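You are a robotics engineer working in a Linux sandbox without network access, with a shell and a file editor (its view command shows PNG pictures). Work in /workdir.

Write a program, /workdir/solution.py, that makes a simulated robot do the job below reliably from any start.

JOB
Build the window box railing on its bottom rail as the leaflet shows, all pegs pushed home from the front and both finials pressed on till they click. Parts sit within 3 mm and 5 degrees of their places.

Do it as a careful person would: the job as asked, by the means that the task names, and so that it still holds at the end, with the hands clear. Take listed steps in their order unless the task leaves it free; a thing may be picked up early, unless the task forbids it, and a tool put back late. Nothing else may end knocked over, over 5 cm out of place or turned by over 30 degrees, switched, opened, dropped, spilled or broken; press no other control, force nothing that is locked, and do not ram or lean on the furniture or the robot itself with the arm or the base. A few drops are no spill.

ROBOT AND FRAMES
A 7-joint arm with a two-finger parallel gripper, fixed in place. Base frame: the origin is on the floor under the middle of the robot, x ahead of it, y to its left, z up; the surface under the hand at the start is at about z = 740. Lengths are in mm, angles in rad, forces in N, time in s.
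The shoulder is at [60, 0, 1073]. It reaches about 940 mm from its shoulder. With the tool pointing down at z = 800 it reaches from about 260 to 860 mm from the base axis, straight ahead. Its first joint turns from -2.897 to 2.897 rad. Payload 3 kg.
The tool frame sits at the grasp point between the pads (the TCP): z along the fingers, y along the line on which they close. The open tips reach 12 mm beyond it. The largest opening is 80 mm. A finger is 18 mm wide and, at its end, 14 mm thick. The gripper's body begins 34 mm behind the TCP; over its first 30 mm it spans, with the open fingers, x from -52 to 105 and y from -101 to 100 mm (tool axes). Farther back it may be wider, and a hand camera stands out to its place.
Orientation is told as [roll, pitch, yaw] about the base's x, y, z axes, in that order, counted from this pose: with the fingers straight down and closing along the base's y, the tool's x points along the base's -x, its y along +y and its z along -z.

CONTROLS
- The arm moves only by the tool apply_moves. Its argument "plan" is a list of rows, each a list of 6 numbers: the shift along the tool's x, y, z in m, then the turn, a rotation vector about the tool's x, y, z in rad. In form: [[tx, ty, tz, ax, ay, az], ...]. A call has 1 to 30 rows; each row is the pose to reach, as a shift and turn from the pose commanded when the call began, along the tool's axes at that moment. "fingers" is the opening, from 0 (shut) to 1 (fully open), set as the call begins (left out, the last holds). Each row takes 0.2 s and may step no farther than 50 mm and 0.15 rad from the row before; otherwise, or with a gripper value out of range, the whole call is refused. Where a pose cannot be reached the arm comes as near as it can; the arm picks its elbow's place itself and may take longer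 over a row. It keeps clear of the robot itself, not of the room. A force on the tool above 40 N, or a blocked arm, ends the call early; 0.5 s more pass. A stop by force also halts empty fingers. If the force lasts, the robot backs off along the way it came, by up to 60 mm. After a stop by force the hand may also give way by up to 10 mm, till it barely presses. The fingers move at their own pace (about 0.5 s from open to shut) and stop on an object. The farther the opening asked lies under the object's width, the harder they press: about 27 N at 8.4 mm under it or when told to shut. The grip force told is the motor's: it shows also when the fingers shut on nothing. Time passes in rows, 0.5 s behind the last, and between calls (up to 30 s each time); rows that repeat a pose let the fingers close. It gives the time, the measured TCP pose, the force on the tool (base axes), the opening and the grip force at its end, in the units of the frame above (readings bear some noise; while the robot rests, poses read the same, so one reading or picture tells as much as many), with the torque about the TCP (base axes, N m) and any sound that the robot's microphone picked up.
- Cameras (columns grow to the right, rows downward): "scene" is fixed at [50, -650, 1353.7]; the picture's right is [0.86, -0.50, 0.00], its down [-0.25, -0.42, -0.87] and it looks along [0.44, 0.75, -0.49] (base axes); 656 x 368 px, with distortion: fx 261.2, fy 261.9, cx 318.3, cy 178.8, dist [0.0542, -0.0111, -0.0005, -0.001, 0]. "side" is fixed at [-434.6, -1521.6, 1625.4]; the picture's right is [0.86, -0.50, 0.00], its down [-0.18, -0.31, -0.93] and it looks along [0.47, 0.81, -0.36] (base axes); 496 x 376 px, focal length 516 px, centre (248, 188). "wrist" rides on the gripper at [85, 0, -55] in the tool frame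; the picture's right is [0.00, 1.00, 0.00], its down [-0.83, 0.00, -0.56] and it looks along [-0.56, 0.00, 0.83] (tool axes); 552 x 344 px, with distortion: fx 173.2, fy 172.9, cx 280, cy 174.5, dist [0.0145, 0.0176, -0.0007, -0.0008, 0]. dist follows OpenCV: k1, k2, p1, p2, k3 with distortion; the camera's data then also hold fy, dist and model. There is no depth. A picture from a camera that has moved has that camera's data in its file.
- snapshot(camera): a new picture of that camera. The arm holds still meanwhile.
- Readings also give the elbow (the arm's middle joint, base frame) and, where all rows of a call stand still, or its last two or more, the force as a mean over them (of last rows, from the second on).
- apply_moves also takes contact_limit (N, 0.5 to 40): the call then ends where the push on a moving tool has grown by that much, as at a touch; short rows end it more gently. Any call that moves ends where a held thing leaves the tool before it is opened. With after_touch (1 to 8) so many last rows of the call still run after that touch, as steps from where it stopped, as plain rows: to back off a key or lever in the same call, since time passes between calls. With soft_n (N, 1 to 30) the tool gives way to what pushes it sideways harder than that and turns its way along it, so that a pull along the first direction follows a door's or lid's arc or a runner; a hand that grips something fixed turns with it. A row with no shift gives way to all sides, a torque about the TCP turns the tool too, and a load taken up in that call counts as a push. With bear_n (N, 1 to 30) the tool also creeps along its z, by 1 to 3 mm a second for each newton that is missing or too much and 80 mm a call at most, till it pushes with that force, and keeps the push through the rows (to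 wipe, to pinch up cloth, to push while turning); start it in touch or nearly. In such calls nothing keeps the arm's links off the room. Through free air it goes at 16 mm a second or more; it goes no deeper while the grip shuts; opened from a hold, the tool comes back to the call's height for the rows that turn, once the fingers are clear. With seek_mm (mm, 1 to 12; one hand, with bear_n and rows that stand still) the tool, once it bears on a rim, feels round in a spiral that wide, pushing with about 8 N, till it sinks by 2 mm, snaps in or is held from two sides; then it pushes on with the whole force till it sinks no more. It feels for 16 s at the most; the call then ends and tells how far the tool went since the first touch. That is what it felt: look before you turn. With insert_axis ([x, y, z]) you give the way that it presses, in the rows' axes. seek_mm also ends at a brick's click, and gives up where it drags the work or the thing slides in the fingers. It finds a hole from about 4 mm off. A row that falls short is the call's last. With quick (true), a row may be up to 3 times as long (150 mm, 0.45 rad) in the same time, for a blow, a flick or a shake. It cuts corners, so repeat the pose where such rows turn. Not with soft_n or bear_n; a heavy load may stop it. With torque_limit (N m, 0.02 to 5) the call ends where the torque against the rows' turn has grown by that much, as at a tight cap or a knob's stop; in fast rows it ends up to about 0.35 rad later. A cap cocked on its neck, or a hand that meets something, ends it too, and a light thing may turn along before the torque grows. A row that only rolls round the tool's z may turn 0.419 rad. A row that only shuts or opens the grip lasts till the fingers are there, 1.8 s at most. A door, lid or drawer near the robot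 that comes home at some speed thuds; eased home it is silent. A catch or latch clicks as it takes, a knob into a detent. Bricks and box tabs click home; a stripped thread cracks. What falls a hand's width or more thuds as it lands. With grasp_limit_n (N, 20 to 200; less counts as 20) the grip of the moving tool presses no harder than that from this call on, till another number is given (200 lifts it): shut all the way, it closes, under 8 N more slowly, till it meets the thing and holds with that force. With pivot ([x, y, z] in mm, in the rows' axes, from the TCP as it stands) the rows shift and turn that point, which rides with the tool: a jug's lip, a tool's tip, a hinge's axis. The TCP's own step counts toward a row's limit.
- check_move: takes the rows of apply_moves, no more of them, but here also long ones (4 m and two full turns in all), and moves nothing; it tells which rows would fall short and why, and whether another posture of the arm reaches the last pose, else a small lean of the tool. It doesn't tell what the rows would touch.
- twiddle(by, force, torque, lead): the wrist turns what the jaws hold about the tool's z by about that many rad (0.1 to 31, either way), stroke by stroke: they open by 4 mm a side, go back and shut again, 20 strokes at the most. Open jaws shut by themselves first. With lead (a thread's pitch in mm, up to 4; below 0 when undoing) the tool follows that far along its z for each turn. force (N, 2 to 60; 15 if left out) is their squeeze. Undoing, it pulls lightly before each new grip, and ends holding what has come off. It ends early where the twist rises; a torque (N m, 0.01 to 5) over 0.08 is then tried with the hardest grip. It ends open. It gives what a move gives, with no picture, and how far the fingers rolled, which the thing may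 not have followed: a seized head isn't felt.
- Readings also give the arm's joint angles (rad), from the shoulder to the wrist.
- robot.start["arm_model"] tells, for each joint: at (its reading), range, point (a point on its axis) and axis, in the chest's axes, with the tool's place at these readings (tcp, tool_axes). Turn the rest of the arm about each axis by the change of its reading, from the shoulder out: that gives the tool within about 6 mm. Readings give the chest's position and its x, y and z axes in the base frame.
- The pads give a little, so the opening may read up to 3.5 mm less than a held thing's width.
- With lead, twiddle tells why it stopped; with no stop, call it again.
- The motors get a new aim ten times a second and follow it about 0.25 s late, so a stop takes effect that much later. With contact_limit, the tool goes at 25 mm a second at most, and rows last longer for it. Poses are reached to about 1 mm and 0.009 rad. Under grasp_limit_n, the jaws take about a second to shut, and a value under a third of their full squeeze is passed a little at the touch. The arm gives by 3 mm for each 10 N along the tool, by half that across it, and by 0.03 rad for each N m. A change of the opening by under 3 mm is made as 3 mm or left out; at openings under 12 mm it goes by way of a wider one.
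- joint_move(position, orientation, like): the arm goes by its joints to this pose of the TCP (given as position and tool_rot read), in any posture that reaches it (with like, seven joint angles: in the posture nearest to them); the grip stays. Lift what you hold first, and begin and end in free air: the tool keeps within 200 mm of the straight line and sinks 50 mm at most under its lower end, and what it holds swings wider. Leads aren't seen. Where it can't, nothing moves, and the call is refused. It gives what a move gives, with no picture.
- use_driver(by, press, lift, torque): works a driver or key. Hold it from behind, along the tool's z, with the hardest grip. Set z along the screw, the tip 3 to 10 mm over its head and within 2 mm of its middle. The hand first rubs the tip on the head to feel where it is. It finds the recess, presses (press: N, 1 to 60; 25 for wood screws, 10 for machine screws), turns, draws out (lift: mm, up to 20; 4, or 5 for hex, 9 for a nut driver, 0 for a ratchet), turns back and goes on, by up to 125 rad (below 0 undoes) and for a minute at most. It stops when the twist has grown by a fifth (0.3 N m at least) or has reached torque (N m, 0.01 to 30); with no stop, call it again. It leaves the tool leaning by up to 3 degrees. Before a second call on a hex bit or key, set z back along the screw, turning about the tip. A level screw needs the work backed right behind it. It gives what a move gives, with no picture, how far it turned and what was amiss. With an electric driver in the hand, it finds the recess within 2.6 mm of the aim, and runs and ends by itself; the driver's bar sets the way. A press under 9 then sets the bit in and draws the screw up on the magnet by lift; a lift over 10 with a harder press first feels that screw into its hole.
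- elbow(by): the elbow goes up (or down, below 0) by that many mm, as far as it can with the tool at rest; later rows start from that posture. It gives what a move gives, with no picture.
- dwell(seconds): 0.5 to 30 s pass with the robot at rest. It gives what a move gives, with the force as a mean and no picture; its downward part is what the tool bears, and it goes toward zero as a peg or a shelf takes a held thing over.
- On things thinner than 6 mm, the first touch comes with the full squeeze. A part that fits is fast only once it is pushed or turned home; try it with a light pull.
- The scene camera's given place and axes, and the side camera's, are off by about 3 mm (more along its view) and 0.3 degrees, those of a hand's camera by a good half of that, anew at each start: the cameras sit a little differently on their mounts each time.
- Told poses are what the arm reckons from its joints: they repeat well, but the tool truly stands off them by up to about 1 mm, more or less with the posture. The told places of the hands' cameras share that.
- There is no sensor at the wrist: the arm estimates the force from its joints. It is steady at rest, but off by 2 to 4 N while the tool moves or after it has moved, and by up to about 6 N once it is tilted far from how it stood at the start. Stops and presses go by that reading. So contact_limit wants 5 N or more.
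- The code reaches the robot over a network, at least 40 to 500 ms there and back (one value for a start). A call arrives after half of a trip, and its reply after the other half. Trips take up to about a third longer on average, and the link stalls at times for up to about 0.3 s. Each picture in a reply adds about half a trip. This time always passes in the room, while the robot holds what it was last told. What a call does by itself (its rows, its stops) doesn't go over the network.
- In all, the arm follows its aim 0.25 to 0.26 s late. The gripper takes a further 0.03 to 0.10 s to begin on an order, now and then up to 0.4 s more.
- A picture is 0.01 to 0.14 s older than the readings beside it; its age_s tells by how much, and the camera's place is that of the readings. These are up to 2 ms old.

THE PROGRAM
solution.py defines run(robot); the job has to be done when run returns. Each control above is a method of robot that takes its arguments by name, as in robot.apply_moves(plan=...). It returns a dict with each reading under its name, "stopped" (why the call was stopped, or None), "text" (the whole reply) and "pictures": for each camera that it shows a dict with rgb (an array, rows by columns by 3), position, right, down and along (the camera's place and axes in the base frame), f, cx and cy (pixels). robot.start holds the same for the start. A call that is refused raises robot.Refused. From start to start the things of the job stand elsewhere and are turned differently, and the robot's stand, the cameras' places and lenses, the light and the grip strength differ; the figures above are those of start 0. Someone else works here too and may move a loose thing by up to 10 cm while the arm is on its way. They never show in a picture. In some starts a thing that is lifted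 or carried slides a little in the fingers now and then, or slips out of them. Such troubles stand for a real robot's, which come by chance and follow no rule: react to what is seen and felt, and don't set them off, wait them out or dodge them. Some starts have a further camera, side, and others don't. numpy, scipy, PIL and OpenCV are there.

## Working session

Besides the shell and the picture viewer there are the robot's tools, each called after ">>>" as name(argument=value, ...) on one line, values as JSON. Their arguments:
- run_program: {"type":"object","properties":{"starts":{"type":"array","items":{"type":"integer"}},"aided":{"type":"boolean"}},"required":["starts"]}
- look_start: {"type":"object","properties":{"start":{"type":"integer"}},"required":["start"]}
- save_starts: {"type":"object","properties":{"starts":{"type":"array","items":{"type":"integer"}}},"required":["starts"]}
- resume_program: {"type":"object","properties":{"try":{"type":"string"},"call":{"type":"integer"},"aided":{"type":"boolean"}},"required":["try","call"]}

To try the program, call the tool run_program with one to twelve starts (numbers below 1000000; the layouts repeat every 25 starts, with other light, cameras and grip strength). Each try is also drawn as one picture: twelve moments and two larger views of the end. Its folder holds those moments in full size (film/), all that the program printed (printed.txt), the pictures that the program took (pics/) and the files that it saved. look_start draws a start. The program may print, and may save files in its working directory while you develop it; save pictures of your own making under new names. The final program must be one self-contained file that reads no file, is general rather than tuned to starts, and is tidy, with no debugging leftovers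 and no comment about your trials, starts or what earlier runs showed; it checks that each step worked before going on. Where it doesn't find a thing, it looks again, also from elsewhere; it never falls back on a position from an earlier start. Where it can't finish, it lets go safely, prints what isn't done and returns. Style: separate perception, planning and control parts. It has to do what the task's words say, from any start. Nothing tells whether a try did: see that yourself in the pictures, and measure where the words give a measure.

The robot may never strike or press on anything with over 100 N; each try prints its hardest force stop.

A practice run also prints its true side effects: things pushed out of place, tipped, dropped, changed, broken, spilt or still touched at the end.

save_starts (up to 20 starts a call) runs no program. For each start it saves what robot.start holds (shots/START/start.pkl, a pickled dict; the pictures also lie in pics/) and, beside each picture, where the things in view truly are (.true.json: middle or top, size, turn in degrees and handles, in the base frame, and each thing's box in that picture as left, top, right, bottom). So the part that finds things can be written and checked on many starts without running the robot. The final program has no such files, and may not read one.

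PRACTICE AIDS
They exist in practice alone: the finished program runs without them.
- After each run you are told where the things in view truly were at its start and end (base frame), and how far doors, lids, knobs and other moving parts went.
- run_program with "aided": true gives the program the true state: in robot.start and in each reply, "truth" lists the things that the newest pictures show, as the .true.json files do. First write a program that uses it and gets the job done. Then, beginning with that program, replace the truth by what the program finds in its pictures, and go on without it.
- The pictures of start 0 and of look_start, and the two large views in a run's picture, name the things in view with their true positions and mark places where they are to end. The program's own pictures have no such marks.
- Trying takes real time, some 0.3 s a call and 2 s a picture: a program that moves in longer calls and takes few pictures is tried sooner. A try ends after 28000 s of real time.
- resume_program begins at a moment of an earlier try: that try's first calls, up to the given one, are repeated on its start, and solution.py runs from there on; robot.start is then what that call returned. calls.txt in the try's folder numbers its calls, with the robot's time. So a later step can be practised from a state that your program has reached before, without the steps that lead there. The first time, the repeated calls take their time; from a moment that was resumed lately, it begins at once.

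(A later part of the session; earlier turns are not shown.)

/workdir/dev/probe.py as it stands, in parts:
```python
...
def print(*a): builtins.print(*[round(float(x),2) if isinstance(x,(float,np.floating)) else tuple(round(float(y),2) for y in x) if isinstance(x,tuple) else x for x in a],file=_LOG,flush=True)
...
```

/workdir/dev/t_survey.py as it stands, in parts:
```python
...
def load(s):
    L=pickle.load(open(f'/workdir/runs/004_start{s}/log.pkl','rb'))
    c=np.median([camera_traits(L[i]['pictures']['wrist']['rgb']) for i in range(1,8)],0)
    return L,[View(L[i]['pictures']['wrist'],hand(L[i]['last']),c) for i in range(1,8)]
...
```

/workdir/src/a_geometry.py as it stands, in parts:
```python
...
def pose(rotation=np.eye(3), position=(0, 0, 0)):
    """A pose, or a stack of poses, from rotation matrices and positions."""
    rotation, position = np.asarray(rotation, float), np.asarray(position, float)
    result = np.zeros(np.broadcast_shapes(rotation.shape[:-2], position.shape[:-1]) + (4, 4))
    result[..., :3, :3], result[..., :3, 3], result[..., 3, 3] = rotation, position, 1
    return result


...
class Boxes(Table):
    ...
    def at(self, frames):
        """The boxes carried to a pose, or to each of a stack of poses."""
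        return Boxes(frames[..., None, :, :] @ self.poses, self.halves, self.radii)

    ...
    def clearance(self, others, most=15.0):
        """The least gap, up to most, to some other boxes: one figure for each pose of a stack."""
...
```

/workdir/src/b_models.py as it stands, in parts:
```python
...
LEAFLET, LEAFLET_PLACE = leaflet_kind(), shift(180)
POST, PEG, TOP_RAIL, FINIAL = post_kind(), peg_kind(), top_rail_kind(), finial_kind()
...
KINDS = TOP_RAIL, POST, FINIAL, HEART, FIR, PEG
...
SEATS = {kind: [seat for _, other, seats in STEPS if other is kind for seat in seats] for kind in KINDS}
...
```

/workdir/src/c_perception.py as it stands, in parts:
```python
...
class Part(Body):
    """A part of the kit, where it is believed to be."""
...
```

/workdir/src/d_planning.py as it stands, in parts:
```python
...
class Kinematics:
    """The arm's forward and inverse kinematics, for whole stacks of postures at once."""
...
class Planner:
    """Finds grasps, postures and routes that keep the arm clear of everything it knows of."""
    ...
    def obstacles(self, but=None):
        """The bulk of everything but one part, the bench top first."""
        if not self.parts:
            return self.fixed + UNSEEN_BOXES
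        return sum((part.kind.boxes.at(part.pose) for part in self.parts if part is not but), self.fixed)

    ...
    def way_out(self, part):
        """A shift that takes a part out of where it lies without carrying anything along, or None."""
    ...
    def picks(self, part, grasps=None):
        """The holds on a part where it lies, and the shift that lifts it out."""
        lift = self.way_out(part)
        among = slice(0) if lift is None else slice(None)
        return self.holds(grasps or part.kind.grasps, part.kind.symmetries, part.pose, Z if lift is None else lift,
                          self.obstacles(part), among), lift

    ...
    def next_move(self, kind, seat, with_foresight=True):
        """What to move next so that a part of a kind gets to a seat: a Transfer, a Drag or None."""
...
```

```bash
cd /workdir; cat src/b_models.py; grep -n "def in_hand" -A62 src/c_perception.py
```

```text
# ======================================================================================
# MODELS
# The bench frame has its origin on the bench top under the middle of the bottom rail,
# x to the back, y to the left and z up. A part's frame has these axes once it is built in.
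# ======================================================================================

OTHER, GREEN, BROWN, TAN, RED, CREAM, BLACK, PAPER, HAND = range(9)

RAIL_HALF_WIDTH, RAIL_HALF_LENGTH, RAIL_BOTTOM, RAIL_TOP = 22.0, 230.0, 18.0, 62.0
POST_YS = (200.0, -200.0)
SLOT_YS = tuple(51.0 * k for k in range(-3, 4))
POST_SHOULDERS, POST_HOLES = (-67.5, 55.5), (-84.5, 70.5)
POST_HEIGHT = RAIL_TOP - POST_SHOULDERS[0]
TOP_RAIL_HEIGHT = POST_HEIGHT + POST_HOLES[1]
BOARD_HEIGHT = RAIL_TOP - 22.0 + 78.0
FINIAL_HEIGHT = POST_HEIGHT + 86.0 + 24.0
PEG_SHOULDER = -12.5
BLOCK_TOP, BLOCK_HOLES = 40.0, ((45.0, -302.0), (45.0, -378.0))
RACK_FLOOR, RACK_TOP = 6.0, 26.0
RACK_SLOTS = tuple(itertools.product((-150.0, -90.0, -30.0, 30.0), (300.0, 370.0)))
CRADLE_YS = tuple(-281.0 - 36.0 * k for k in range(4))
BENCH_LOW, BENCH_HIGH = np.array([-290.0, -435.0]), np.array([303.0, 560.0])

FACE_FRONT, FACE_BACK = turn(-90 * DEG * Y), turn(90 * DEG * Y)
HALF_TURN = turn(np.pi * Z)
TOOL_DOWN = turn(np.pi * Y)
WIDEST, FINGER_TIP, PAD_GIVE = 80.0, 12.2, 0.7


def both_faces(ring, material, at, half_thickness):
    """The two openings of a hole that runs through a part from front to back."""
    return [Opening(ring, material, at @ side @ FACE_FRONT @ shift(z=half_thickness))
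            for side in (np.eye(4), HALF_TURN)]


def bottom_rail_shape():
    solids = [brick((-RAIL_HALF_WIDTH, -RAIL_HALF_LENGTH, RAIL_BOTTOM),
                    (RAIL_HALF_WIDTH, RAIL_HALF_LENGTH, RAIL_TOP), BROWN)]
    solids += [brick((-55, y - 16, 0), (55, y + 16, 30), TAN) for y in (-130, 130)]
    openings = [Opening(rectangle(5.35, 23.5), BROWN, shift(0, y, RAIL_TOP)) for y in SLOT_YS]
    for y in POST_YS:
        openings.append(Opening(rectangle(8.45, 11.5), BROWN, shift(0, y, RAIL_TOP)))
        openings += both_faces(circle(4.4), BROWN, shift(0, y, POST_HEIGHT + POST_HOLES[0]), RAIL_HALF_WIDTH)
    return Shape(solids, openings)


def post_shape():
    low, high = POST_SHOULDERS
    return Shape(
        [brick((-17, -17, low), (17, 17, high), BROWN, 2.1),
         Loft([rectangle(5, 8, -100.5), rectangle(8, 11, -96.5), rectangle(8, 11, low)], BROWN),
         Loft([rectangle(8, 11, high), rectangle(8, 11, 82), rectangle(5.3, 8.3, 86)], BROWN),
         Loft([circle(4.9, 86), circle(4.9, 97.5), circle(3.2, 100.3)], TAN)],
        [opening for z in POST_HOLES for opening in both_faces(circle(4.5), BROWN, shift(z=z), 8)])


def peg_shape():
    return Shape([Loft([circle(8, -30), circle(8, PEG_SHOULDER)], TAN, FACE_BACK),
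                  Loft([circle(4, PEG_SHOULDER), circle(4, 26.5), circle(1.4, 30.5)], TAN, FACE_BACK)])


def board_shape(material, half_cutout):
    """A board with chamfered ends; half_cutout is one side of its motif, from foot to top."""
    motif = [(z, y, 0) for y, z in half_cutout]
    motif += [(z, -y, 0) for y, z in half_cutout[-2:0:-1]]
    return Shape([Loft([rectangle(3.5, 21.5, -78), rectangle(5, 23, -75),
                        rectangle(5, 23, 75), rectangle(2.5, 20.5, 78)], material)],
                 both_faces(np.array(motif[::-1], float), material, np.eye(4), 5))


def top_rail_shape():
    openings = []
    for y in POST_YS:
        openings.append(Opening(rectangle(8.5, 11.5), BROWN, shift(0, y, 15)))
        openings += both_faces(circle(4.4), BROWN, shift(y=y), RAIL_HALF_WIDTH)
    openings.append(Opening(rectangle(10, 181), BROWN, shift(z=-15) @ TOOL_DOWN))
    return Shape([brick((-RAIL_HALF_WIDTH, -RAIL_HALF_LENGTH, -15),
                        (RAIL_HALF_WIDTH, RAIL_HALF_LENGTH, 15), BROWN)], openings)


def finial_shape():
    return Shape([Ball(17, (0, 0, 7), RED), Loft([circle(14, -24), circle(14, -7)], RED)])


HEART_MOTIF = ((0, 1), (12.3, 16), (12.3, 23), (6.5, 27.5), (0, 22))
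FIR_MOTIF = ((0, -4), (2.3, -4), (2.3, 1.5), (13, 1.5), (6, 13), (8.5, 13), (0, 34))

LANDMARKS = [
    bottom_rail_shape(),
    Shape([brick((19, -405, 0), (71, -275, BLOCK_TOP), TAN)],
          [Opening(rectangle(9, 12), TAN, shift(*hole, BLOCK_TOP)) for hole in BLOCK_HOLES]),
    Shape([brick((-190, y - 10, 0), (-120, y + 10, 12), TAN) for y in (-150, 150)]),
    Shape([brick((-170, 265, 0), (50, 405, RACK_TOP), TAN)]),
]
PEG_TRAY = Shape([brick((-97, -405, 0), (-30, -265, 3), BLACK)]
                 + [brick((-66, y - 7, 3), (-38, y + 7, 19), BLACK) for y in CRADLE_YS])
BENCH_TOP = Shape([brick((*BENCH_LOW, -20), (BENCH_HIGH[0], 1500, 0), GREEN)])
NEIGHBOUR = Shape([brick((-30, 488, 0), (BENCH_HIGH[0], 1500, 160), OTHER),
                   brick((60, 520, 160), (BENCH_HIGH[0], 1500, 340), OTHER)])
FIXTURES = LANDMARKS + [PEG_TRAY, BENCH_TOP, NEIGHBOUR]

HAND_BODY = Shape([brick((-23, -104, -130), (23, 104, -36), HAND)])
FINGER = Shape([Loft([rectangle(9.4, 8.6, -9) + 7.8 * Y, rectangle(9, 7.4, 12) + 6.8 * Y], HAND),
                Loft([rectangle(10.8, 8, -26) + 18.5 * Y, rectangle(9.4, 5, -8) + 12 * Y], HAND),
                Loft([rectangle(10.8, 13, -45) + 13.5 * Y, rectangle(10.8, 8, -24) + 18.5 * Y], HAND)])


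FIXED_BOXES = Boxes.between(
    ((*BENCH_LOW, -60), (BENCH_HIGH[0], 1500, 0)),
    ((-RAIL_HALF_WIDTH, -RAIL_HALF_LENGTH, RAIL_BOTTOM), (RAIL_HALF_WIDTH, RAIL_HALF_LENGTH, RAIL_TOP)),
    *(((-55, y - 16, 0), (55, y + 16, 30)) for y in (-130, 130)),
    *(((-190, y - 10, 0), (-120, y + 10, 12)) for y in (-150, 150)),
    ((19, -405, 0), (71, -275, BLOCK_TOP)),
    ((-170, 265, 0), (50, 405, RACK_TOP)),
    ((-97, -405, 0), (-30, -265, 3)),
    *(((-66, y - 7, 0), (-38, y + 7, 19)) for y in CRADLE_YS),
    ((-30, 488, 0), (BENCH_HIGH[0], 1500, 160)), ((50, 500, 0), (BENCH_HIGH[0], 1500, 360)),
    ((335, 100, -700), (1200, 1500, 1500)), ((560, -1500, -700), (1200, 100, 1500)),
    ((-600, -1500, -700), (1200, -510, 60)), ((-600, -1500, 0), (1200, -720, 300)),
)
UNSEEN_BOXES = Boxes.between(((*BENCH_LOW, 0), (*BENCH_HIGH, 205)), ((200, -300, 0), (320, 320, 275)))

# The robot's own stand, in the chest's frame.
MAST = Boxes.between(((-205, 130, -400), (-125, 210, 600), 40))
FOOT = Boxes.between(((-228, -218, -450), (228, 218, -315), 15), ((-45, -105, -450), (165, 105, 100), 105),
                     ((-85, -145, -145), (205, 145, 145), 145))

CAMERA = shift(85, 0, -55) @ pose(np.array([Y, -unit([0.83, 0, 0.56]), unit([-0.56, 0, 0.83])]).T)
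HAND_BOXES = Boxes.between(
    ((-20, -103, -62), (20, 103, -34), 4), ((-32, -103, -100), (32, 103, -58), 8),
    ((-52, -17, -82), (-20, 17, -45)), ((-47, -90, -165), (47, 47, -100), 15),
) + Boxes.between(((-17, -14, -24), (17, 14, 0))).at(CAMERA) + Boxes.rods(
    np.array([[88.0, 0, -76]]), np.array([[35.0, 0, -105]]), [14.0])
FINGER_BOXES = Boxes.between(((-9.2, 0, -8), (9.2, 14, FINGER_TIP), 1), ((-10.6, 0, -38), (10.6, 26.5, -24), 1)) + (
    Boxes.between(((-9.8, -12, -39), (9.8, 0, -1.5), 1)).at(shift(0, 14, FINGER_TIP) @ turn(18 * DEG * X)))
PAD_POINTS = np.mgrid[-7.5:8:3, 0:1, -4:12:3].reshape(3, -1).T


def jaws(tools, opening):
    """The poses of the two fingers, each with its pad's face in its own x-z plane."""
    out = pose(position=np.multiply.outer(np.divide(opening, 2), Y))
    return tools @ out, tools @ HALF_TURN @ out


def hand_clearance(tools, opening, obstacles, most=15.0):
    return np.min([HAND_BOXES.at(tools).clearance(obstacles, most)]
                  + [FINGER_BOXES.at(jaw).clearance(obstacles, most) for jaw in jaws(tools, opening)], 0)


def turns_about(axis, count):
    return turn(np.outer(np.arange(count) * 2 * np.pi / count, axis))


def slides(axis, farthest):
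    return pose(position=np.outer(np.arange(-farthest, farthest + 1, 6), axis))


@dataclass
class Grasps(Table):
    """Ways to put the hand to a part, in the part's frame."""
    tool: np.ndarray
    width: np.ndarray
    cost: np.ndarray


def pinches(boxes, *families, step=10):
    """Grasps from all sides of a part that leave the hand clear of it and the pads well on it.

    A family is the axis that the fingers close along, the part's width there, the points to
    aim at, and how far short of them the tool may stay.
    """
    rows = []
    for closing, width, centres, depths in families:
        level = pose(np.array([cross(closing, Z), closing, Z]).T)
        rows += [(shift(*centre) @ level @ spin @ shift(z=-depth), width, depth / 20 + np.linalg.norm(centre) / 300)
                 for centre in centres for depth in depths for spin in turns_about(Y, 360 // step)]
    grasps = Grasps(*map(np.array, zip(*rows)))
    pads = PAD_POINTS @ grasps.tool[:, :3, :3].transpose(0, 2, 1) + grasps.tool[:, None, :3, 3]
    cover = boxes.contain(pads).mean(1)
    grasps.cost += 1 - cover
    return grasps[(cover > 0.13) & (hand_clearance(grasps.tool, grasps.width + 6, boxes) > 2.2)]


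def rough_pinches(boxes, tools):
    """Grasps that meet a part at a slant or at its very end: good enough to get it out of a tight spot."""
    tools = tools.reshape(-1, 4, 4)
    points = np.mgrid[-10:11:5, -39:40:1.0, -8:13:5].reshape(3, -1).T
    inside = boxes.contain(points @ tools[:, :3, :3].transpose(0, 2, 1) + tools[:, None, :3, 3])
    grasps = Grasps(tools, 2 * (inside * abs(points[:, 1])).max(1) + 1, np.zeros(len(tools)))
    return grasps[inside.any(1) & (hand_clearance(tools, grasps.width + 6, boxes) > 1.5)]


def presses_from_above(*points):
    """The shut fingertips set flat on some points."""
    tools = np.array([shift(*point) @ spin @ TOOL_DOWN @ shift(z=-FINGER_TIP)
                      for point in points for spin in turns_about(Z, 8)])
    return Grasps(tools, np.zeros(len(tools)), np.zeros(len(tools)))


def touching(tools, point, way):
    """Tool poses shifted till the edge or corner of the shut fingertips that is foremost along a way is at a point."""
    corners = rectangle(9, 14, FINGER_TIP) @ tools[:, :3, :3].transpose(0, 2, 1)
    ahead = (corners @ way)[..., None]
    foremost = ahead > ahead.max(1, keepdims=True) - 0.5
    return pose(tools[:, :3, :3], point - (corners * foremost).sum(1) / foremost.sum(1))


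def presses_on_head():
    """The shut fingertips set at a slant against a peg's head."""
    tilts = np.arange(10, 51, 10) * DEG
    tools = (turn(np.outer(-tilts, Y))[:, None] @ turns_about(Z, 16) @ TOOL_DOWN).reshape(-1, 4, 4)
    costs = np.repeat(abs(tilts - 0.5), 16) + 1.2 * abs(tools[:, 0, 1])
    return Grasps(touching(tools, (-30, 0, -1.5), X), np.zeros(len(tools)), costs)


def fingertip_attitudes():
    tilts = turn(np.outer(np.arange(5, 66, 15), DEG * Y))
    return (turns_about(Z, 24)[:, None, None] @ tilts[:, None] @ turns_about(Z, 4) @ TOOL_DOWN).reshape(-1, 4, 4)


def touches_from_above(points):
    """An edge of the shut fingertips set on some points, from all sides."""
    tools = np.concatenate([touching(fingertip_attitudes(), point, -Z) for point in points])
    return Grasps(tools, np.zeros(len(tools)), np.zeros(len(tools)))


def touches_from_behind(point, way):
    """The shut fingertips set square to a level way behind a point; best so that their very ends lead."""
    tools = touching(fingertip_attitudes(), point, -Z)
    tools[:, :2] = touching(tools, point, way)[:, :2]
    tools = tools[(way @ tools[:, :3, 2].T > -0.1) & (abs(way @ tools[:, :3, :2]).min(1) < 0.2)]
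    blunt = way @ tools[:, :3, 2].T < 0.3 + 0.25 * abs(way @ tools[:, :3, 1].T)
    return Grasps(tools, np.zeros(len(tools)), 5.0 * blunt)


@dataclass(eq=False)
class Kind:
    """A kind of part in the kit."""
    name: str
    count: int
    shape: Shape
    boxes: Boxes             # its bulk, for keeping clear of it
    symmetries: np.ndarray   # the turns that leave it as it is
    end_for_end: np.ndarray
    lookalikes: list         # series of further changes of pose that leave it looking much the same
    rests: list              # the attitudes in which it is found on a level top, the steadiest first
    grasps: Grasps = None
    presses: Grasps = None
    rough: Grasps = None


UPSIDE_DOWN, ON_ITS_SIDE = turn(np.pi * X), turn(90 * DEG * X)


def post_kind():
    low, high = POST_SHOULDERS
    boxes = Boxes.between(((-17, -17, low), (17, 17, high)), ((-8, -11, -100.5), (8, 11, 86)),
                          ((-5, -5, 86), (5, 5, 100.5), 2))
    body = np.outer([-52, -34, -16, 0, 14, 28, 36, 44], Z)
    grasps = pinches(boxes, (X, 34, body, (0, 7, 14)), (Y, 34, body, (0, 7, 14)),
                     (X, 16, [74 * Z, -84 * Z], (0, 5)), (Y, 22, [74 * Z, -84 * Z], (0, 5)))
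    level = pinches(boxes, (X, 34, np.outer([-50, -20, 10, 38, 92], Z), (0, 7)), step=20).tool
    return Kind("post", 2, post_shape(), boxes, turns_about(Z, 2), shift(z=low + high) @ UPSIDE_DOWN,
                [slides(Z, 30), turns_about(Z, 24)[:12], slides(Z, 6)], [FACE_FRONT, ON_ITS_SIDE, np.eye(4)],
                grasps, presses_from_above(100.5 * Z), rough_pinches(boxes, turns_about(Z, 16)[:8, None] @ level))


def peg_kind():
    boxes = Boxes.between(((-31.5, -8, -8), (PEG_SHOULDER + 1.5, 8, 8), 7.5), ((PEG_SHOULDER, -4, -4), (30.5, 4, 4), 4))
    grasps = pinches(boxes, (Y, 16, np.outer([-21, -25], X), (0, 3, 5.5, 8)), step=5)
    level = pinches(boxes, (Y, 16, [-21 * X], (5.5, 8)), step=15).tool
    skews = turn(np.outer([-45, -30, -15, 15, 30, 45], DEG * Z))
    return Kind("peg", 4, peg_shape(), boxes, turns_about(X, 36), HALF_TURN, [], [turn(5 * DEG * Y)],
                grasps, presses_on_head(), rough_pinches(boxes, level[:, None] @ skews))


def board_kind(name, count, material, motif):
    boxes = Boxes.between(((-5, -23, -78), (5, 23, 78)))
    grasps = pinches(boxes, (X, 10, [56 * Z, 66 * Z], (0, 4)), (Y, 46, np.outer([66, 45, 0], Z), (0, 9, 13, 17)))
    return Kind(name, count, board_shape(material, motif), boxes, turns_about(Z, 2), UPSIDE_DOWN, [slides(Z, 18)],
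                [FACE_FRONT, np.eye(4)], grasps, presses_from_above(78 * Z))


def top_rail_kind():
    boxes = Boxes.between(((-RAIL_HALF_WIDTH, -RAIL_HALF_LENGTH, -15), (RAIL_HALF_WIDTH, RAIL_HALF_LENGTH, 15)))
    grasps = pinches(boxes, (X, 44, np.outer([-24, 0, 24], Y), (0, 6)), step=15)
    return Kind("top rail", 1, top_rail_shape(), boxes, turns_about(Z, 2), UPSIDE_DOWN, [slides(Y, 54)],
                [np.eye(4)], grasps, presses_from_above(15 * Z))


def finial_kind():
    boxes = Boxes.between(((-17, -17, -10), (17, 17, 24), 17), ((-14, -14, -24), (14, 14, -7), 4))
    return Kind("finial", 2, finial_shape(), boxes, turns_about(Z, 24), UPSIDE_DOWN, [],
                [np.eye(4), turn(85 * DEG * Y)], pinches(boxes, (Y, 34, [7 * Z], (0, 3, 6)), step=5),
                presses_from_above(24 * Z))


def leaflet_kind():
    """The leaflet on its stand: not a part of the kit, but it stands loose on the bench."""
    sheet = shift(-100) @ turn(33 * DEG * Y)
    shape = Shape([Loft([rectangle(2, 212), rectangle(2, 212, 317)], PAPER, sheet),
                   brick((-96, -208, 0), (96, 208, 2), PAPER)])
    boxes = Boxes.between(((-6, -215, 0), (12, 215, 322))).at(sheet) + Boxes.between(
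        ((-98, -211, 0), (100, 211, 3)), ((20, -211, 0), (100, 211, 170)))
    return Kind("leaflet", 1, shape, boxes, np.eye(4)[None], np.eye(4), [], [np.eye(4)])


LEAFLET, LEAFLET_PLACE = leaflet_kind(), shift(180)
POST, PEG, TOP_RAIL, FINIAL = post_kind(), peg_kind(), top_rail_kind(), finial_kind()
HEART, FIR = board_kind("heart board", 4, RED, HEART_MOTIF), board_kind("fir board", 3, CREAM, FIR_MOTIF)
KINDS = TOP_RAIL, POST, FINIAL, HEART, FIR, PEG


@dataclass(eq=False)
class Seat:
    """A place for a part, and how the part gets into it."""
    pose: np.ndarray
    way: np.ndarray = field(default_factory=lambda: -Z)  # the direction in which it goes in
    depth: float = 0.0    # how far it travels from the mouth till it is home
    hover: float = 22.0   # how far before the mouth it is lined up
    short: float = 0.0    # how far from home it is let go, to be pressed home afterwards
    force: float = 7.0    # the push that sets it in
    presses: tuple = ()   # the ever harder pushes that it needs after that
    clicks: bool = False  # whether it is home only with a click
    catch: float = 2.5    # how far off the middle the mouth still takes it
    tries: int = 13       # at how many spots the mouth is felt for

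    @property
    def travel(self):
        """The shift from where the part is let go back to where it is lined up."""
        return -self.way * (self.depth + self.hover - self.short)

    def backed(self, distance):
        return moved(self.pose, -distance * self.way)

    def misfit(self, part):
        """How far a part is from home: along the way in, across it, and as an angle."""
        offset = (self.pose - part.pose)[:3, 3]
        along = offset @ self.way
        angle = apart(self.pose @ part.kind.symmetries, part.pose)[1].min()
        if len(part.kind.symmetries) > 2:
            angle = np.arccos(np.clip(self.way @ part.pose[:3, :3] @ self.way, -1, 1))
        return along, np.linalg.norm(offset - along * self.way), angle

    def holds(self, part):
        """Whether a part has entered this seat, home or not."""
        along, across, angle = self.misfit(part)
        return -6 < along < self.depth - 3 and across < 7 and angle < 12 * DEG


def peg_seats(height):
    return [Seat(shift(-RAIL_HALF_WIDTH - PEG_SHOULDER, y, height), X, depth=43, hover=6, short=22, force=14,
                 presses=(18, 30, 38, 40), tries=7) for y in POST_YS]


def board_seats(ys):
    return [Seat(shift(0, y, BOARD_HEIGHT), depth=22, force=12, catch=1.8) for y in ys]


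STEPS = (
    ("posts", POST, [Seat(shift(0, y, POST_HEIGHT), depth=33, force=16, catch=3.2) for y in POST_YS]),
    ("lower pegs", PEG, peg_seats(POST_HEIGHT + POST_HOLES[0])),
    ("heart boards", HEART, board_seats(SLOT_YS[::2])),
    ("fir boards", FIR, board_seats(SLOT_YS[1::2])),
    ("top rail", TOP_RAIL, [Seat(shift(z=TOP_RAIL_HEIGHT), depth=45, force=16, catch=3.2)]),
    ("upper pegs", PEG, peg_seats(TOP_RAIL_HEIGHT)),
    ("finials", FINIAL, [Seat(shift(0, y, FINIAL_HEIGHT), depth=14.5, force=14, presses=(18, 28, 38, 40), clicks=True)
                         for y in POST_YS]),
)
SEATS = {kind: [seat for _, other, seats in STEPS if other is kind for seat in seats] for kind in KINDS}
RACK_SEATS = [Seat(shift(x, y, RACK_FLOOR + 78), depth=RACK_TOP - RACK_FLOOR, force=12) for x, y in RACK_SLOTS]
BLOCK_SEATS = [Seat(shift(x, y, BLOCK_TOP - POST_SHOULDERS[0]), depth=33, force=16) for x, y in BLOCK_HOLES]
TRAY_PLACES = [shift(-62.8, y, 20.3) for y in CRADLE_YS]
OPEN_BENCH = np.array([[-220.0, -300.0], [-95.0, 215.0]])   # where a part that falls is easiest to get again
WORKROOM = Boxes.between(((-125, -262, 0), (75, 262, 270)))
HOLDERS = {POST: BLOCK_SEATS, HEART: RACK_SEATS, FIR: RACK_SEATS, TOP_RAIL: [Seat(shift(-164, 0, 27))]}


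567:    def in_hand(self, part, tool, view, slants, suspect):
568-        """See whether a held part has slid between the pads; it takes less to think so if the grip is suspect.
569-
570-        slants tells, as angles from the tool's z toward its x, the ways that have been downward of late.
571-        """
572-        others, trials, figures = [body for body in self.bodies if body is not part], [], []
573-        for slant, depth in itertools.product(slants, range(0, 31, 3)):
574-            pads = tool @ turn(slant * Y)
575-            trials.append(trial := Body(part.shape, moved(part.pose, depth * pads[:3, 2])))
576-            fit(trial, [view], others, (0.5, 0.6, 1.0, 0.005, 0.008, 0.005), pads, (3, 2, 1.5))
577-            gains = np.minimum(view.gain(*shown_pixels(view, trial, others)), 1.0)
578-            match = edge_equations(view, trial, others, 2.0)[2]
579-            figures.append((gains.sum(), len(gains), (match - 0.3).sum(), len(match)))
580-        colour, area, edges, length = np.transpose(figures)
581-        scores = 0.6 * colour / (area.mean() + 1) + edges / (length.mean() + 1)
582-        best, (margin, least) = trials[scores.argmax()].pose, (0.12, 4.5) if suspect else (0.25, 9.5)
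583-        if scores.max() > scores[0] + margin and apart(best, part.pose)[0] > least:
584-            part.pose = best
585-
586-
```

```bash
cd /workdir; sed -n 255,326p src/d_planning.py; cat dev/t_317.py; cat dev/m_resume.py; cat dev/build.py; sed -n 30,60p runs/023_start317/calls.txt; cat runs/023_start317/printed.txt | head -20
```

```text
        for station in self.stations(part) if len(picks) and len(onward) else ():
            puts = self.seat_holds(part, station, obstacles, np.unique(picks.grasp))
            again = self.seat_holds(part, station, obstacles, onward) if len(puts) else puts
            first = len(again) and self.pair(picks, puts, (lift, station.travel), obstacles)
            seconds = [self.pair(again, last, (station.travel, seat.travel), obstacles)
                       for seat, last in zip(seats, ends) if first]
            if any(seconds):
                cost = first[0] + min(second[0] for second in seconds if second)
                found.append(Transfer(part, lift, cost, *first[1:], station))
                if len(found) == 4:
                    break
        return min(found, key=lambda transfer: transfer.cost, default=None)

    @contextmanager
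    def imagining(self, poses):
        """Plan for a while as if some parts had other poses."""
        real = {part: part.pose for part in poses}
        for part, frame in poses.items():
            part.pose = frame
        try:
            yield
        finally:
            for part, frame in real.items():
                part.pose = frame

    def loose_near(self, frames, distance):
        """The loose parts of the kit that come within a distance of some poses, the nearest first."""
        spots = np.array(frames)[:, :3, 3]
        nearness = {part: np.linalg.norm(place(part.pose, part.shape.bounds.points)[:, None] - spots, axis=2).min()
                    for part in self.parts if not part.built and part.kind is not LEAFLET}
        return [part for part in sorted(nearness, key=nearness.get) if nearness[part] < distance]

    def take_up(self, part, grasps=None):
        """The best way just to take a part up, or None."""
        picks, lift = self.picks(part, grasps)
        best = self.best_hold(picks, lift, self.obstacles(part)) if len(picks) else None
        return best and Transfer(part, lift, best.cost, best)

    def aside(self, part):
        """A way to get a part to where it is out of the way, or None."""
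        return (self.direct(part, self.stations(part, 40, lasting=True)) or self.take_up(part)
                or (part.kind.rough and self.take_up(part, part.kind.rough)) or self.drag(part))

    def drag(self, part):
        """A way to push or draw a part that sticks in nothing to where it has more room, or None."""
        obstacles = self.obstacles(part)
        if part.kind.boxes.at(part.pose[None]).clearance(self.fixed, 3.0) < -5:
            return None
        strokes = np.concatenate([length * turns_about(Z, 24)[:, :3, 0] for length in (25, 50, 80)])
        ends = pose(position=strokes) @ part.pose
        gains = self.room(part, ends, obstacles[1:], 130.0) - self.room(part, part.pose[None], obstacles[1:], 130.0)
        lengthwise = abs(unit(strokes) @ part.pose[:3, np.ptp(part.shape.vertices, axis=0).argmax()])
        order = np.argsort(self.random.normal(0, 4, len(gains)) - gains - 12 * lengthwise)
        strokes = [strokes[k] for k in order if gains[k] > 3 and self.shifts_freely(part, strokes[k])]
        for way_of_touching in (self.from_behind, self.from_above):
            for stroke in strokes:
                holds, travel = way_of_touching(part, stroke, obstacles)
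                holds = holds[hand_clearance(moved(holds.tool, travel) @ shift(z=-25), 0.0, obstacles) > 2]
                if touch := self.best_hold(holds, travel, obstacles):
                    return Drag(part, travel, touch.cost + 10, touch, way_of_touching == self.from_above)
        return None

    def from_behind(self, part, stroke, obstacles):
        """Ways to set the fingertips down behind a part, and the shift that then pushes it by a stroke."""
        way, corners = unit(stroke), place(part.pose, part.shape.bounds.points)
        grasps = touches_from_behind(np.append(part.pose[:2, 3], max(corners[:, 2].min(), 0) + 3.5), way)
        for _ in range(80):
            near = np.min([hand_clearance(grasps.tool @ shift(z=-back), 0.0, part.kind.boxes.at(part.pose))
                           for back in (0, 20)], 0) < RUN_UP
            grasps.tool[near, :3, 3] -= 3 * way
            if not near.any():
                break
from t_plan import *
from snap import load,overlay
G,ps=pickle.load(open('/workdir/runs/026_start317/lay.pkl','rb')); pickle.dump((G,ps),open('lay317.pkl','wb'))
K={k.name:k for k in KINDS+(LEAFLET,)}; parts=[Part(K[n].shape,p,K[n]) for n,p in ps]
d=pickle.load(open('/workdir/shots/17/start.pkl','rb')); P=Planner(Kinematics(d,G),parts,np.random.default_rng(0))
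posts=[p for p in parts if p.kind is POST]
a=min(posts,key=lambda p:p.pose[2,3]); b=[p for p in posts if p is not a][0]; b.built=True
print(a.pose)
ob=P.obstacles(a); t=time.time()
print('gaps',[(k,g) for k in range(len(ob)) if (g:=a.kind.boxes.at(a.pose[None]).clearance(ob[k:k+1],25.)[0].round(1))<25],'way_out',P.way_out(a),'picks',len(P.picks(a)[0]),'rough',len(P.picks(a,POST.rough)[0]))
print('  ',[(int(np.degrees(np.arctan2(d[1],d[0]))),len(P.from_behind(a,25*d,ob)[0]),len(P.from_above(a,25*d,ob)[0]),int(P.shifts_freely(a,25*d))) for d in turns_about(Z,24)[:,:3,0] ])
x=P.next_move(POST,SEATS[POST][1]); print('  ',type(x).__name__,x and x.cost,round(time.time()-t))
ims=[]
fs=sorted(glob.glob('/workdir/runs/026_start317/s0*.pkl'))
for f in (fs[2],fs[3],fs[4],fs[6]):
    dd,v,T,_,_=load('026_start317',int(f[-8:-4])); v.reframe(inverse(dd['frame'])@G)
    ims.append(overlay(v,FIXED+parts,3,only=[a],crop=(a.pose[:3,3],560,440)))
cv2.imwrite('/workdir/v/a.png',np.vstack([np.hstack(ims[:2]),np.hstack(ims[2:])]))
def MAIN(b):
    r=b.arm.robot; s=dict(r.start)
    if 'arm_model' not in s: s['arm_model']=pickle.load(open('/workdir/shots/17/start.pkl','rb'))['arm_model']
    s['pictures']={c:r._r.snapshot(camera=c)['pictures'][c] for c in ('wrist','scene')}
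    r.start=s
    if os.path.exists('/workdir/dev/ONLY_SURVEY'): b.build=b.find_bench
import sys,glob
s=''.join(open(f).read() for f in sorted(glob.glob('/workdir/src/*.py')))
mode=sys.argv[1] if len(sys.argv)>1 else 'dev'
if mode!='final':
    s="import os\nos.environ['OMP_NUM_THREADS']=os.environ['OPENBLAS_NUM_THREADS']='1'\n"+s+open('/workdir/dev/probe.py').read()
    s+={'dev':'def MAIN(b): pass\n','survey':'def MAIN(b): b.build=b.find_bench\n'}.get(mode) or open(mode).read()
open('/workdir/solution.py','w').write(s.rstrip('\n')+'\n')
30 33.8 s joint_move
31 35.4 s joint_move
32 36.2 s apply_moves
33 36.2 s snapshot
34 67.2 s apply_moves
35 69.3 s joint_move
36 70.3 s apply_moves
37 70.3 s snapshot
38 71.7 s apply_moves
39 74.0 s apply_moves
40 75.0 s apply_moves
41 76.8 s apply_moves
42 77.5 s apply_moves
43 79.7 s apply_moves
44 80.9 s joint_move
45 82.5 s joint_move
46 83.3 s apply_moves
47 84.9 s apply_moves
48 86.1 s apply_moves
49 87.1 s apply_moves
50 88.8 s apply_moves
51 88.9 s snapshot
52 91.0 s joint_move
53 92.0 s apply_moves
54 93.0 s apply_moves
55 93.0 s snapshot
56 95.0 s joint_move
57 96.5 s joint_move
58 97.2 s apply_moves
59 97.3 s snapshot
60 99.9 s joint_move
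At the posts, the post has slipped; trying anew.
At the posts, no post can be brought in; trying anew.
At the posts, no post can be brought in; trying anew.
At the posts, no post can be brought in; trying anew.
At the posts, no post can be brought in; trying anew.
At the posts, no post can be brought in; trying anew.
At the posts, no post can be brought in; trying anew.
At the posts, no post can be brought in; trying anew.
At the posts, no post can be brought in; trying anew.
At the posts, no post can be brought in; trying anew.
At the posts, no post can be brought in; trying anew.
At the posts, no post can be brought in; trying anew.
At the posts, no post can be brought in; trying anew.
At the posts, no post can be brought in; trying anew.
At the posts, no post can be brought in; trying anew.
At the posts, no post can be brought in; trying anew.
At the posts, no post can be brought in; trying anew.
Giving up: a post could not be put in its place.
Not done: posts (1 not in place), lower pegs (2 not in place), heart boards (4 not in place), fir boards (3 not in place), top rail (1 not in place), upper pegs (2 not in place), finials (2 not in place)
```

```bash
cd /workdir; cp -r src /tmp/src_v1; cp -r src dev/src_v1; cat dev/sub.py; cat dev/t_plan.py | head -50; cat dev/t_drag.py; grep -n "^def \|^class " src/a_geometry.py
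```

```text
def sub(f,a,b):
    f={'a':'a_geometry','b':'b_models','c':'c_perception','d':'d_planning','e':'e_control'}.get(f,f); f=f if '/' in f else f'/workdir/src/{f}.py'
    s=open(f).read(); assert s.count(a)==1,(f,a,s.count(a)); open(f,'w').write(s.replace(a,b))
def cut(f,a,z,b):
    """replace from a up to (not including) z; z=None: to the end"""
    f={'a':'a_geometry','b':'b_models','c':'c_perception','d':'d_planning','e':'e_control'}.get(f,f); f=f if '/' in f else f'/workdir/src/{f}.py'
    s=open(f).read(); assert s.count(a)==1,(f,a,s.count(a)); i=s.index(a); j=len(s) if z is None else s.index(z,i+1); open(f,'w').write(s[:i]+b+s[j:])
import os; os.environ['OMP_NUM_THREADS']='1'
from lib import *
from S import *
import time
def tilt(T): return int(np.degrees(np.arccos(-T[2,2])))
def setup(s):
    G,ps=pickle.load(open(f'/workdir/dev/lay{s}.pkl','rb')); K={k.name:k for k in KINDS+(LEAFLET,)}; parts=[Part(K[n].shape,p,K[n]) for n,p in ps]
    d=pickle.load(open(f'/workdir/shots/{s}/start.pkl','rb')); return parts,Planner(Kinematics(d,G),parts,np.random.default_rng(0)),np.array(d['joint angles'])
ii=lambda v:','.join(str(int(round(x))) for x in v)
RT=[]; V=os.environ.get('V')
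if __name__=='__main__':
 for s in map(int,sys.argv[1:]):
    parts,P,q=setup(s); o=f'== {s}'; t0=time.time()
    for name,kind,seats in STEPS:
      for seat in seats:
        for it in range(6):
            t=time.time(); x=P.next_move(kind,seat)
            if isinstance(x,Drag): o+=f"\n  DRAG {x.part.kind.name} {ii(x.part.pose[:3,3])} by {ii(x.stroke)}"; x.part.pose=moved(x.part.pose,x.stroke); continue
            if not x: o+=f'\n  FAIL {name} {[(ii(p.pose[:3,3]),len(P.picks(p)[0])) for p in parts if p.kind is kind and not p.built]}'; break
            g=Grasps(inverse(x.part.pose)@x.pick.tool,x.pick.width,0); back=shift(z=-STAND_OFF)
            if x.seat is None:
                o+=f'\n  rough {x.part.kind.name} w{g.width} tilt {tilt(x.pick.tool)}'; g.tool=settled_grasp(x.part.kind,g.tool,15.3 if x.part.kind is PEG else g.width-1); x.seat,x.put=P.set_down(x.part,inverse(g.tool),g.width,x.pick.joints)
                if x.part.kind is POST: x.seat=P.stations(x.part,5,True)[0]
            a=P.arm.solve(np.array([x.pick.tool@back,moved(x.pick.tool,x.lift),moved(x.put.tool,x.seat.travel),x.put.tool@back]),np.array([x.pick.joints]*2+[x.put.joints]*2),8)[0]
            t1=time.time(); r0=P.route(q,a[0],g.width+8); r=P.route(a[1],a[2],g.width,x.part,inverse(g.tool)); RT.append((time.time()-t1,len(r0) if r0 is not None else 0,len(r) if r is not None else 0)); V and r is not None and print(x.part.kind.name,ii(P.arm.forward(a[1])[:3,3]),'|',[ii(f[:3,3]) for f in P.arm.forward(r)],'|',ii(P.arm.forward(a[2])[:3,3]),round(RT[-1][0],1),len(r0)); q=a[3]; bad=['to']*(r0 is None)+['carry']*(r is None)
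            was=x.part.pose; x.part.pose=x.seat.backed(x.seat.short)
            if x.seat is seat and seat.presses:
                h=P.press(x.part,seat,seat.short,q)
                if not h: bad.append('press')
                else:
                    T=moved(h.tool,-(seat.short+seat.hover)*seat.way); qq=P.posture(T,h.joints)
                    if P.route(q,qq,0) is None: bad.append('topress')
                    q=P.posture(T@back,qq)
            if x.cost>5.5 or bad or x.seat is not seat or time.time()-t>8: o+=f"\n  {x.part.kind.name} {ii(was[:3,3])} > {ii(x.seat.pose[:3,3])} c{x.cost:.1f} tilt {tilt(x.pick.tool)},{tilt(x.put.tool)} {time.time()-t:.0f}s {'BAD '+str(bad) if bad else ''}"
            x.part.pose=x.seat.pose
            if x.seat is seat: x.part.built=True; break
    print(o,'| total',round(time.time()-t0),'route mean/max',np.mean(RT,0),np.max(RT,0),flush=True); RT=[]
from t_plan import *
for s in map(int,sys.argv[1:]):
    parts,P,q=setup(s)
    print(s,[(p.kind.name[:4],ii(p.pose[:3,3]),ii(10*p.pose[:3,0 if p.kind is PEG else 2])) for p in parts if p.kind in(PEG,POST,FINIAL,TOP_RAIL)],ii(P.arm.points[0]))
    for p in parts:
        if p.kind is PEG and p.pose[2,3]<12:
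            print(' picks',len(P.picks(p)[0]),P.pick_cost(p),'rough',len(P.picks(p,PEG.rough)[0]),bool(P.take_up(p,PEG.rough)))
            ob=P.obstacles(p)
            print([ (len(h:=P.from_behind(p,25*d,ob)[0]), int(P.shifts_freely(p,25*d))) for d in turns_about(Z,12)[:,:3,0]])
27:def unit(v):
32:def cross(a, b):
38:def pose(rotation=np.eye(3), position=(0, 0, 0)):
46:def shift(x=0.0, y=0.0, z=0.0):
52:def turn(rotation_vector):
56:def inverse(frame):
61:def place(frame, points):
66:def from_twist(twist):
72:def to_twist(frame):
77:def apart(a, b):
83:def between(a, b, share):
88:def moved(frame, offset):
93:def rectangle(half_x, half_y, z=0.0):
98:def circle(radius, z=0.0, corners=16):
107:def sample_edges(edges):
118:class Loft:
168:class Ball:
194:class Opening:
208:def brick(low, high, material, rounding=0.0):
214:class Shape:
245:class Table:
262:class Boxes(Table):
309:def separation(poses, halves, half):
```

```bash
cd /workdir/dev; cat > t_317b.py <<'E'
from t_plan import *
G,ps=pickle.load(open('lay317.pkl','rb'))
K={k.name:k for k in KINDS+(LEAFLET,)}; parts=[Part(K[n].shape,p,K[n]) for n,p in ps]
d=pickle.load(open('/workdir/shots/17/start.pkl','rb')); P=Planner(Kinematics(d,G),parts,np.random.default_rng(0))
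posts=[p for p in parts if p.kind is POST]
a=min(posts,key=lambda p:p.pose[2,3]); b=[p for p in posts if p is not a][0]; b.built=True
np.set_printoptions(precision=2,suppress=True)
print(a.pose, b.pose[:3,3], [p.pose for p in parts if p.kind is LEAFLET])
ob=P.obstacles(a); t=time.time()
print('gaps',[(k,g) for k in range(len(ob)) if (g:=a.kind.boxes.at(a.pose[None]).clearance(ob[k:k+1],25.)[0].round(1))<25],'way_out',P.way_out(a),'picks',len(P.picks(a)[0]),'rough',len(P.picks(a,POST.rough)[0]))
x=P.next_move(POST,SEATS[POST][1]); print('  ',type(x).__name__,x and x.cost,round(time.time()-t))
E
python t_317b.py
```

```text
[[  -0.01   -0.96   -0.27   65.56]
 [   0.01    0.27   -0.96 -173.68]
 [   1.     -0.01    0.     17.02]
 [   0.      0.      0.      1.  ]] [ -0.14 199.75 130.09] [array([[  1.  ,  -0.  ,   0.  , 201.94],
       [  0.  ,   1.  ,  -0.  ,  -2.27],
       [ -0.  ,   0.  ,   1.  ,  -0.  ],
       [  0.  ,   0.  ,   0.  ,   1.  ]])]
gaps [(0, np.float64(-0.3)), (1, np.float64(12.0)), (2, np.float64(0.4)), (6, np.float64(3.6)), (23, np.float64(-3.0)), (24, np.float64(4.0))] way_out [ 0.  0. 40.] picks 0 rough 0
   NoneType None 1
```

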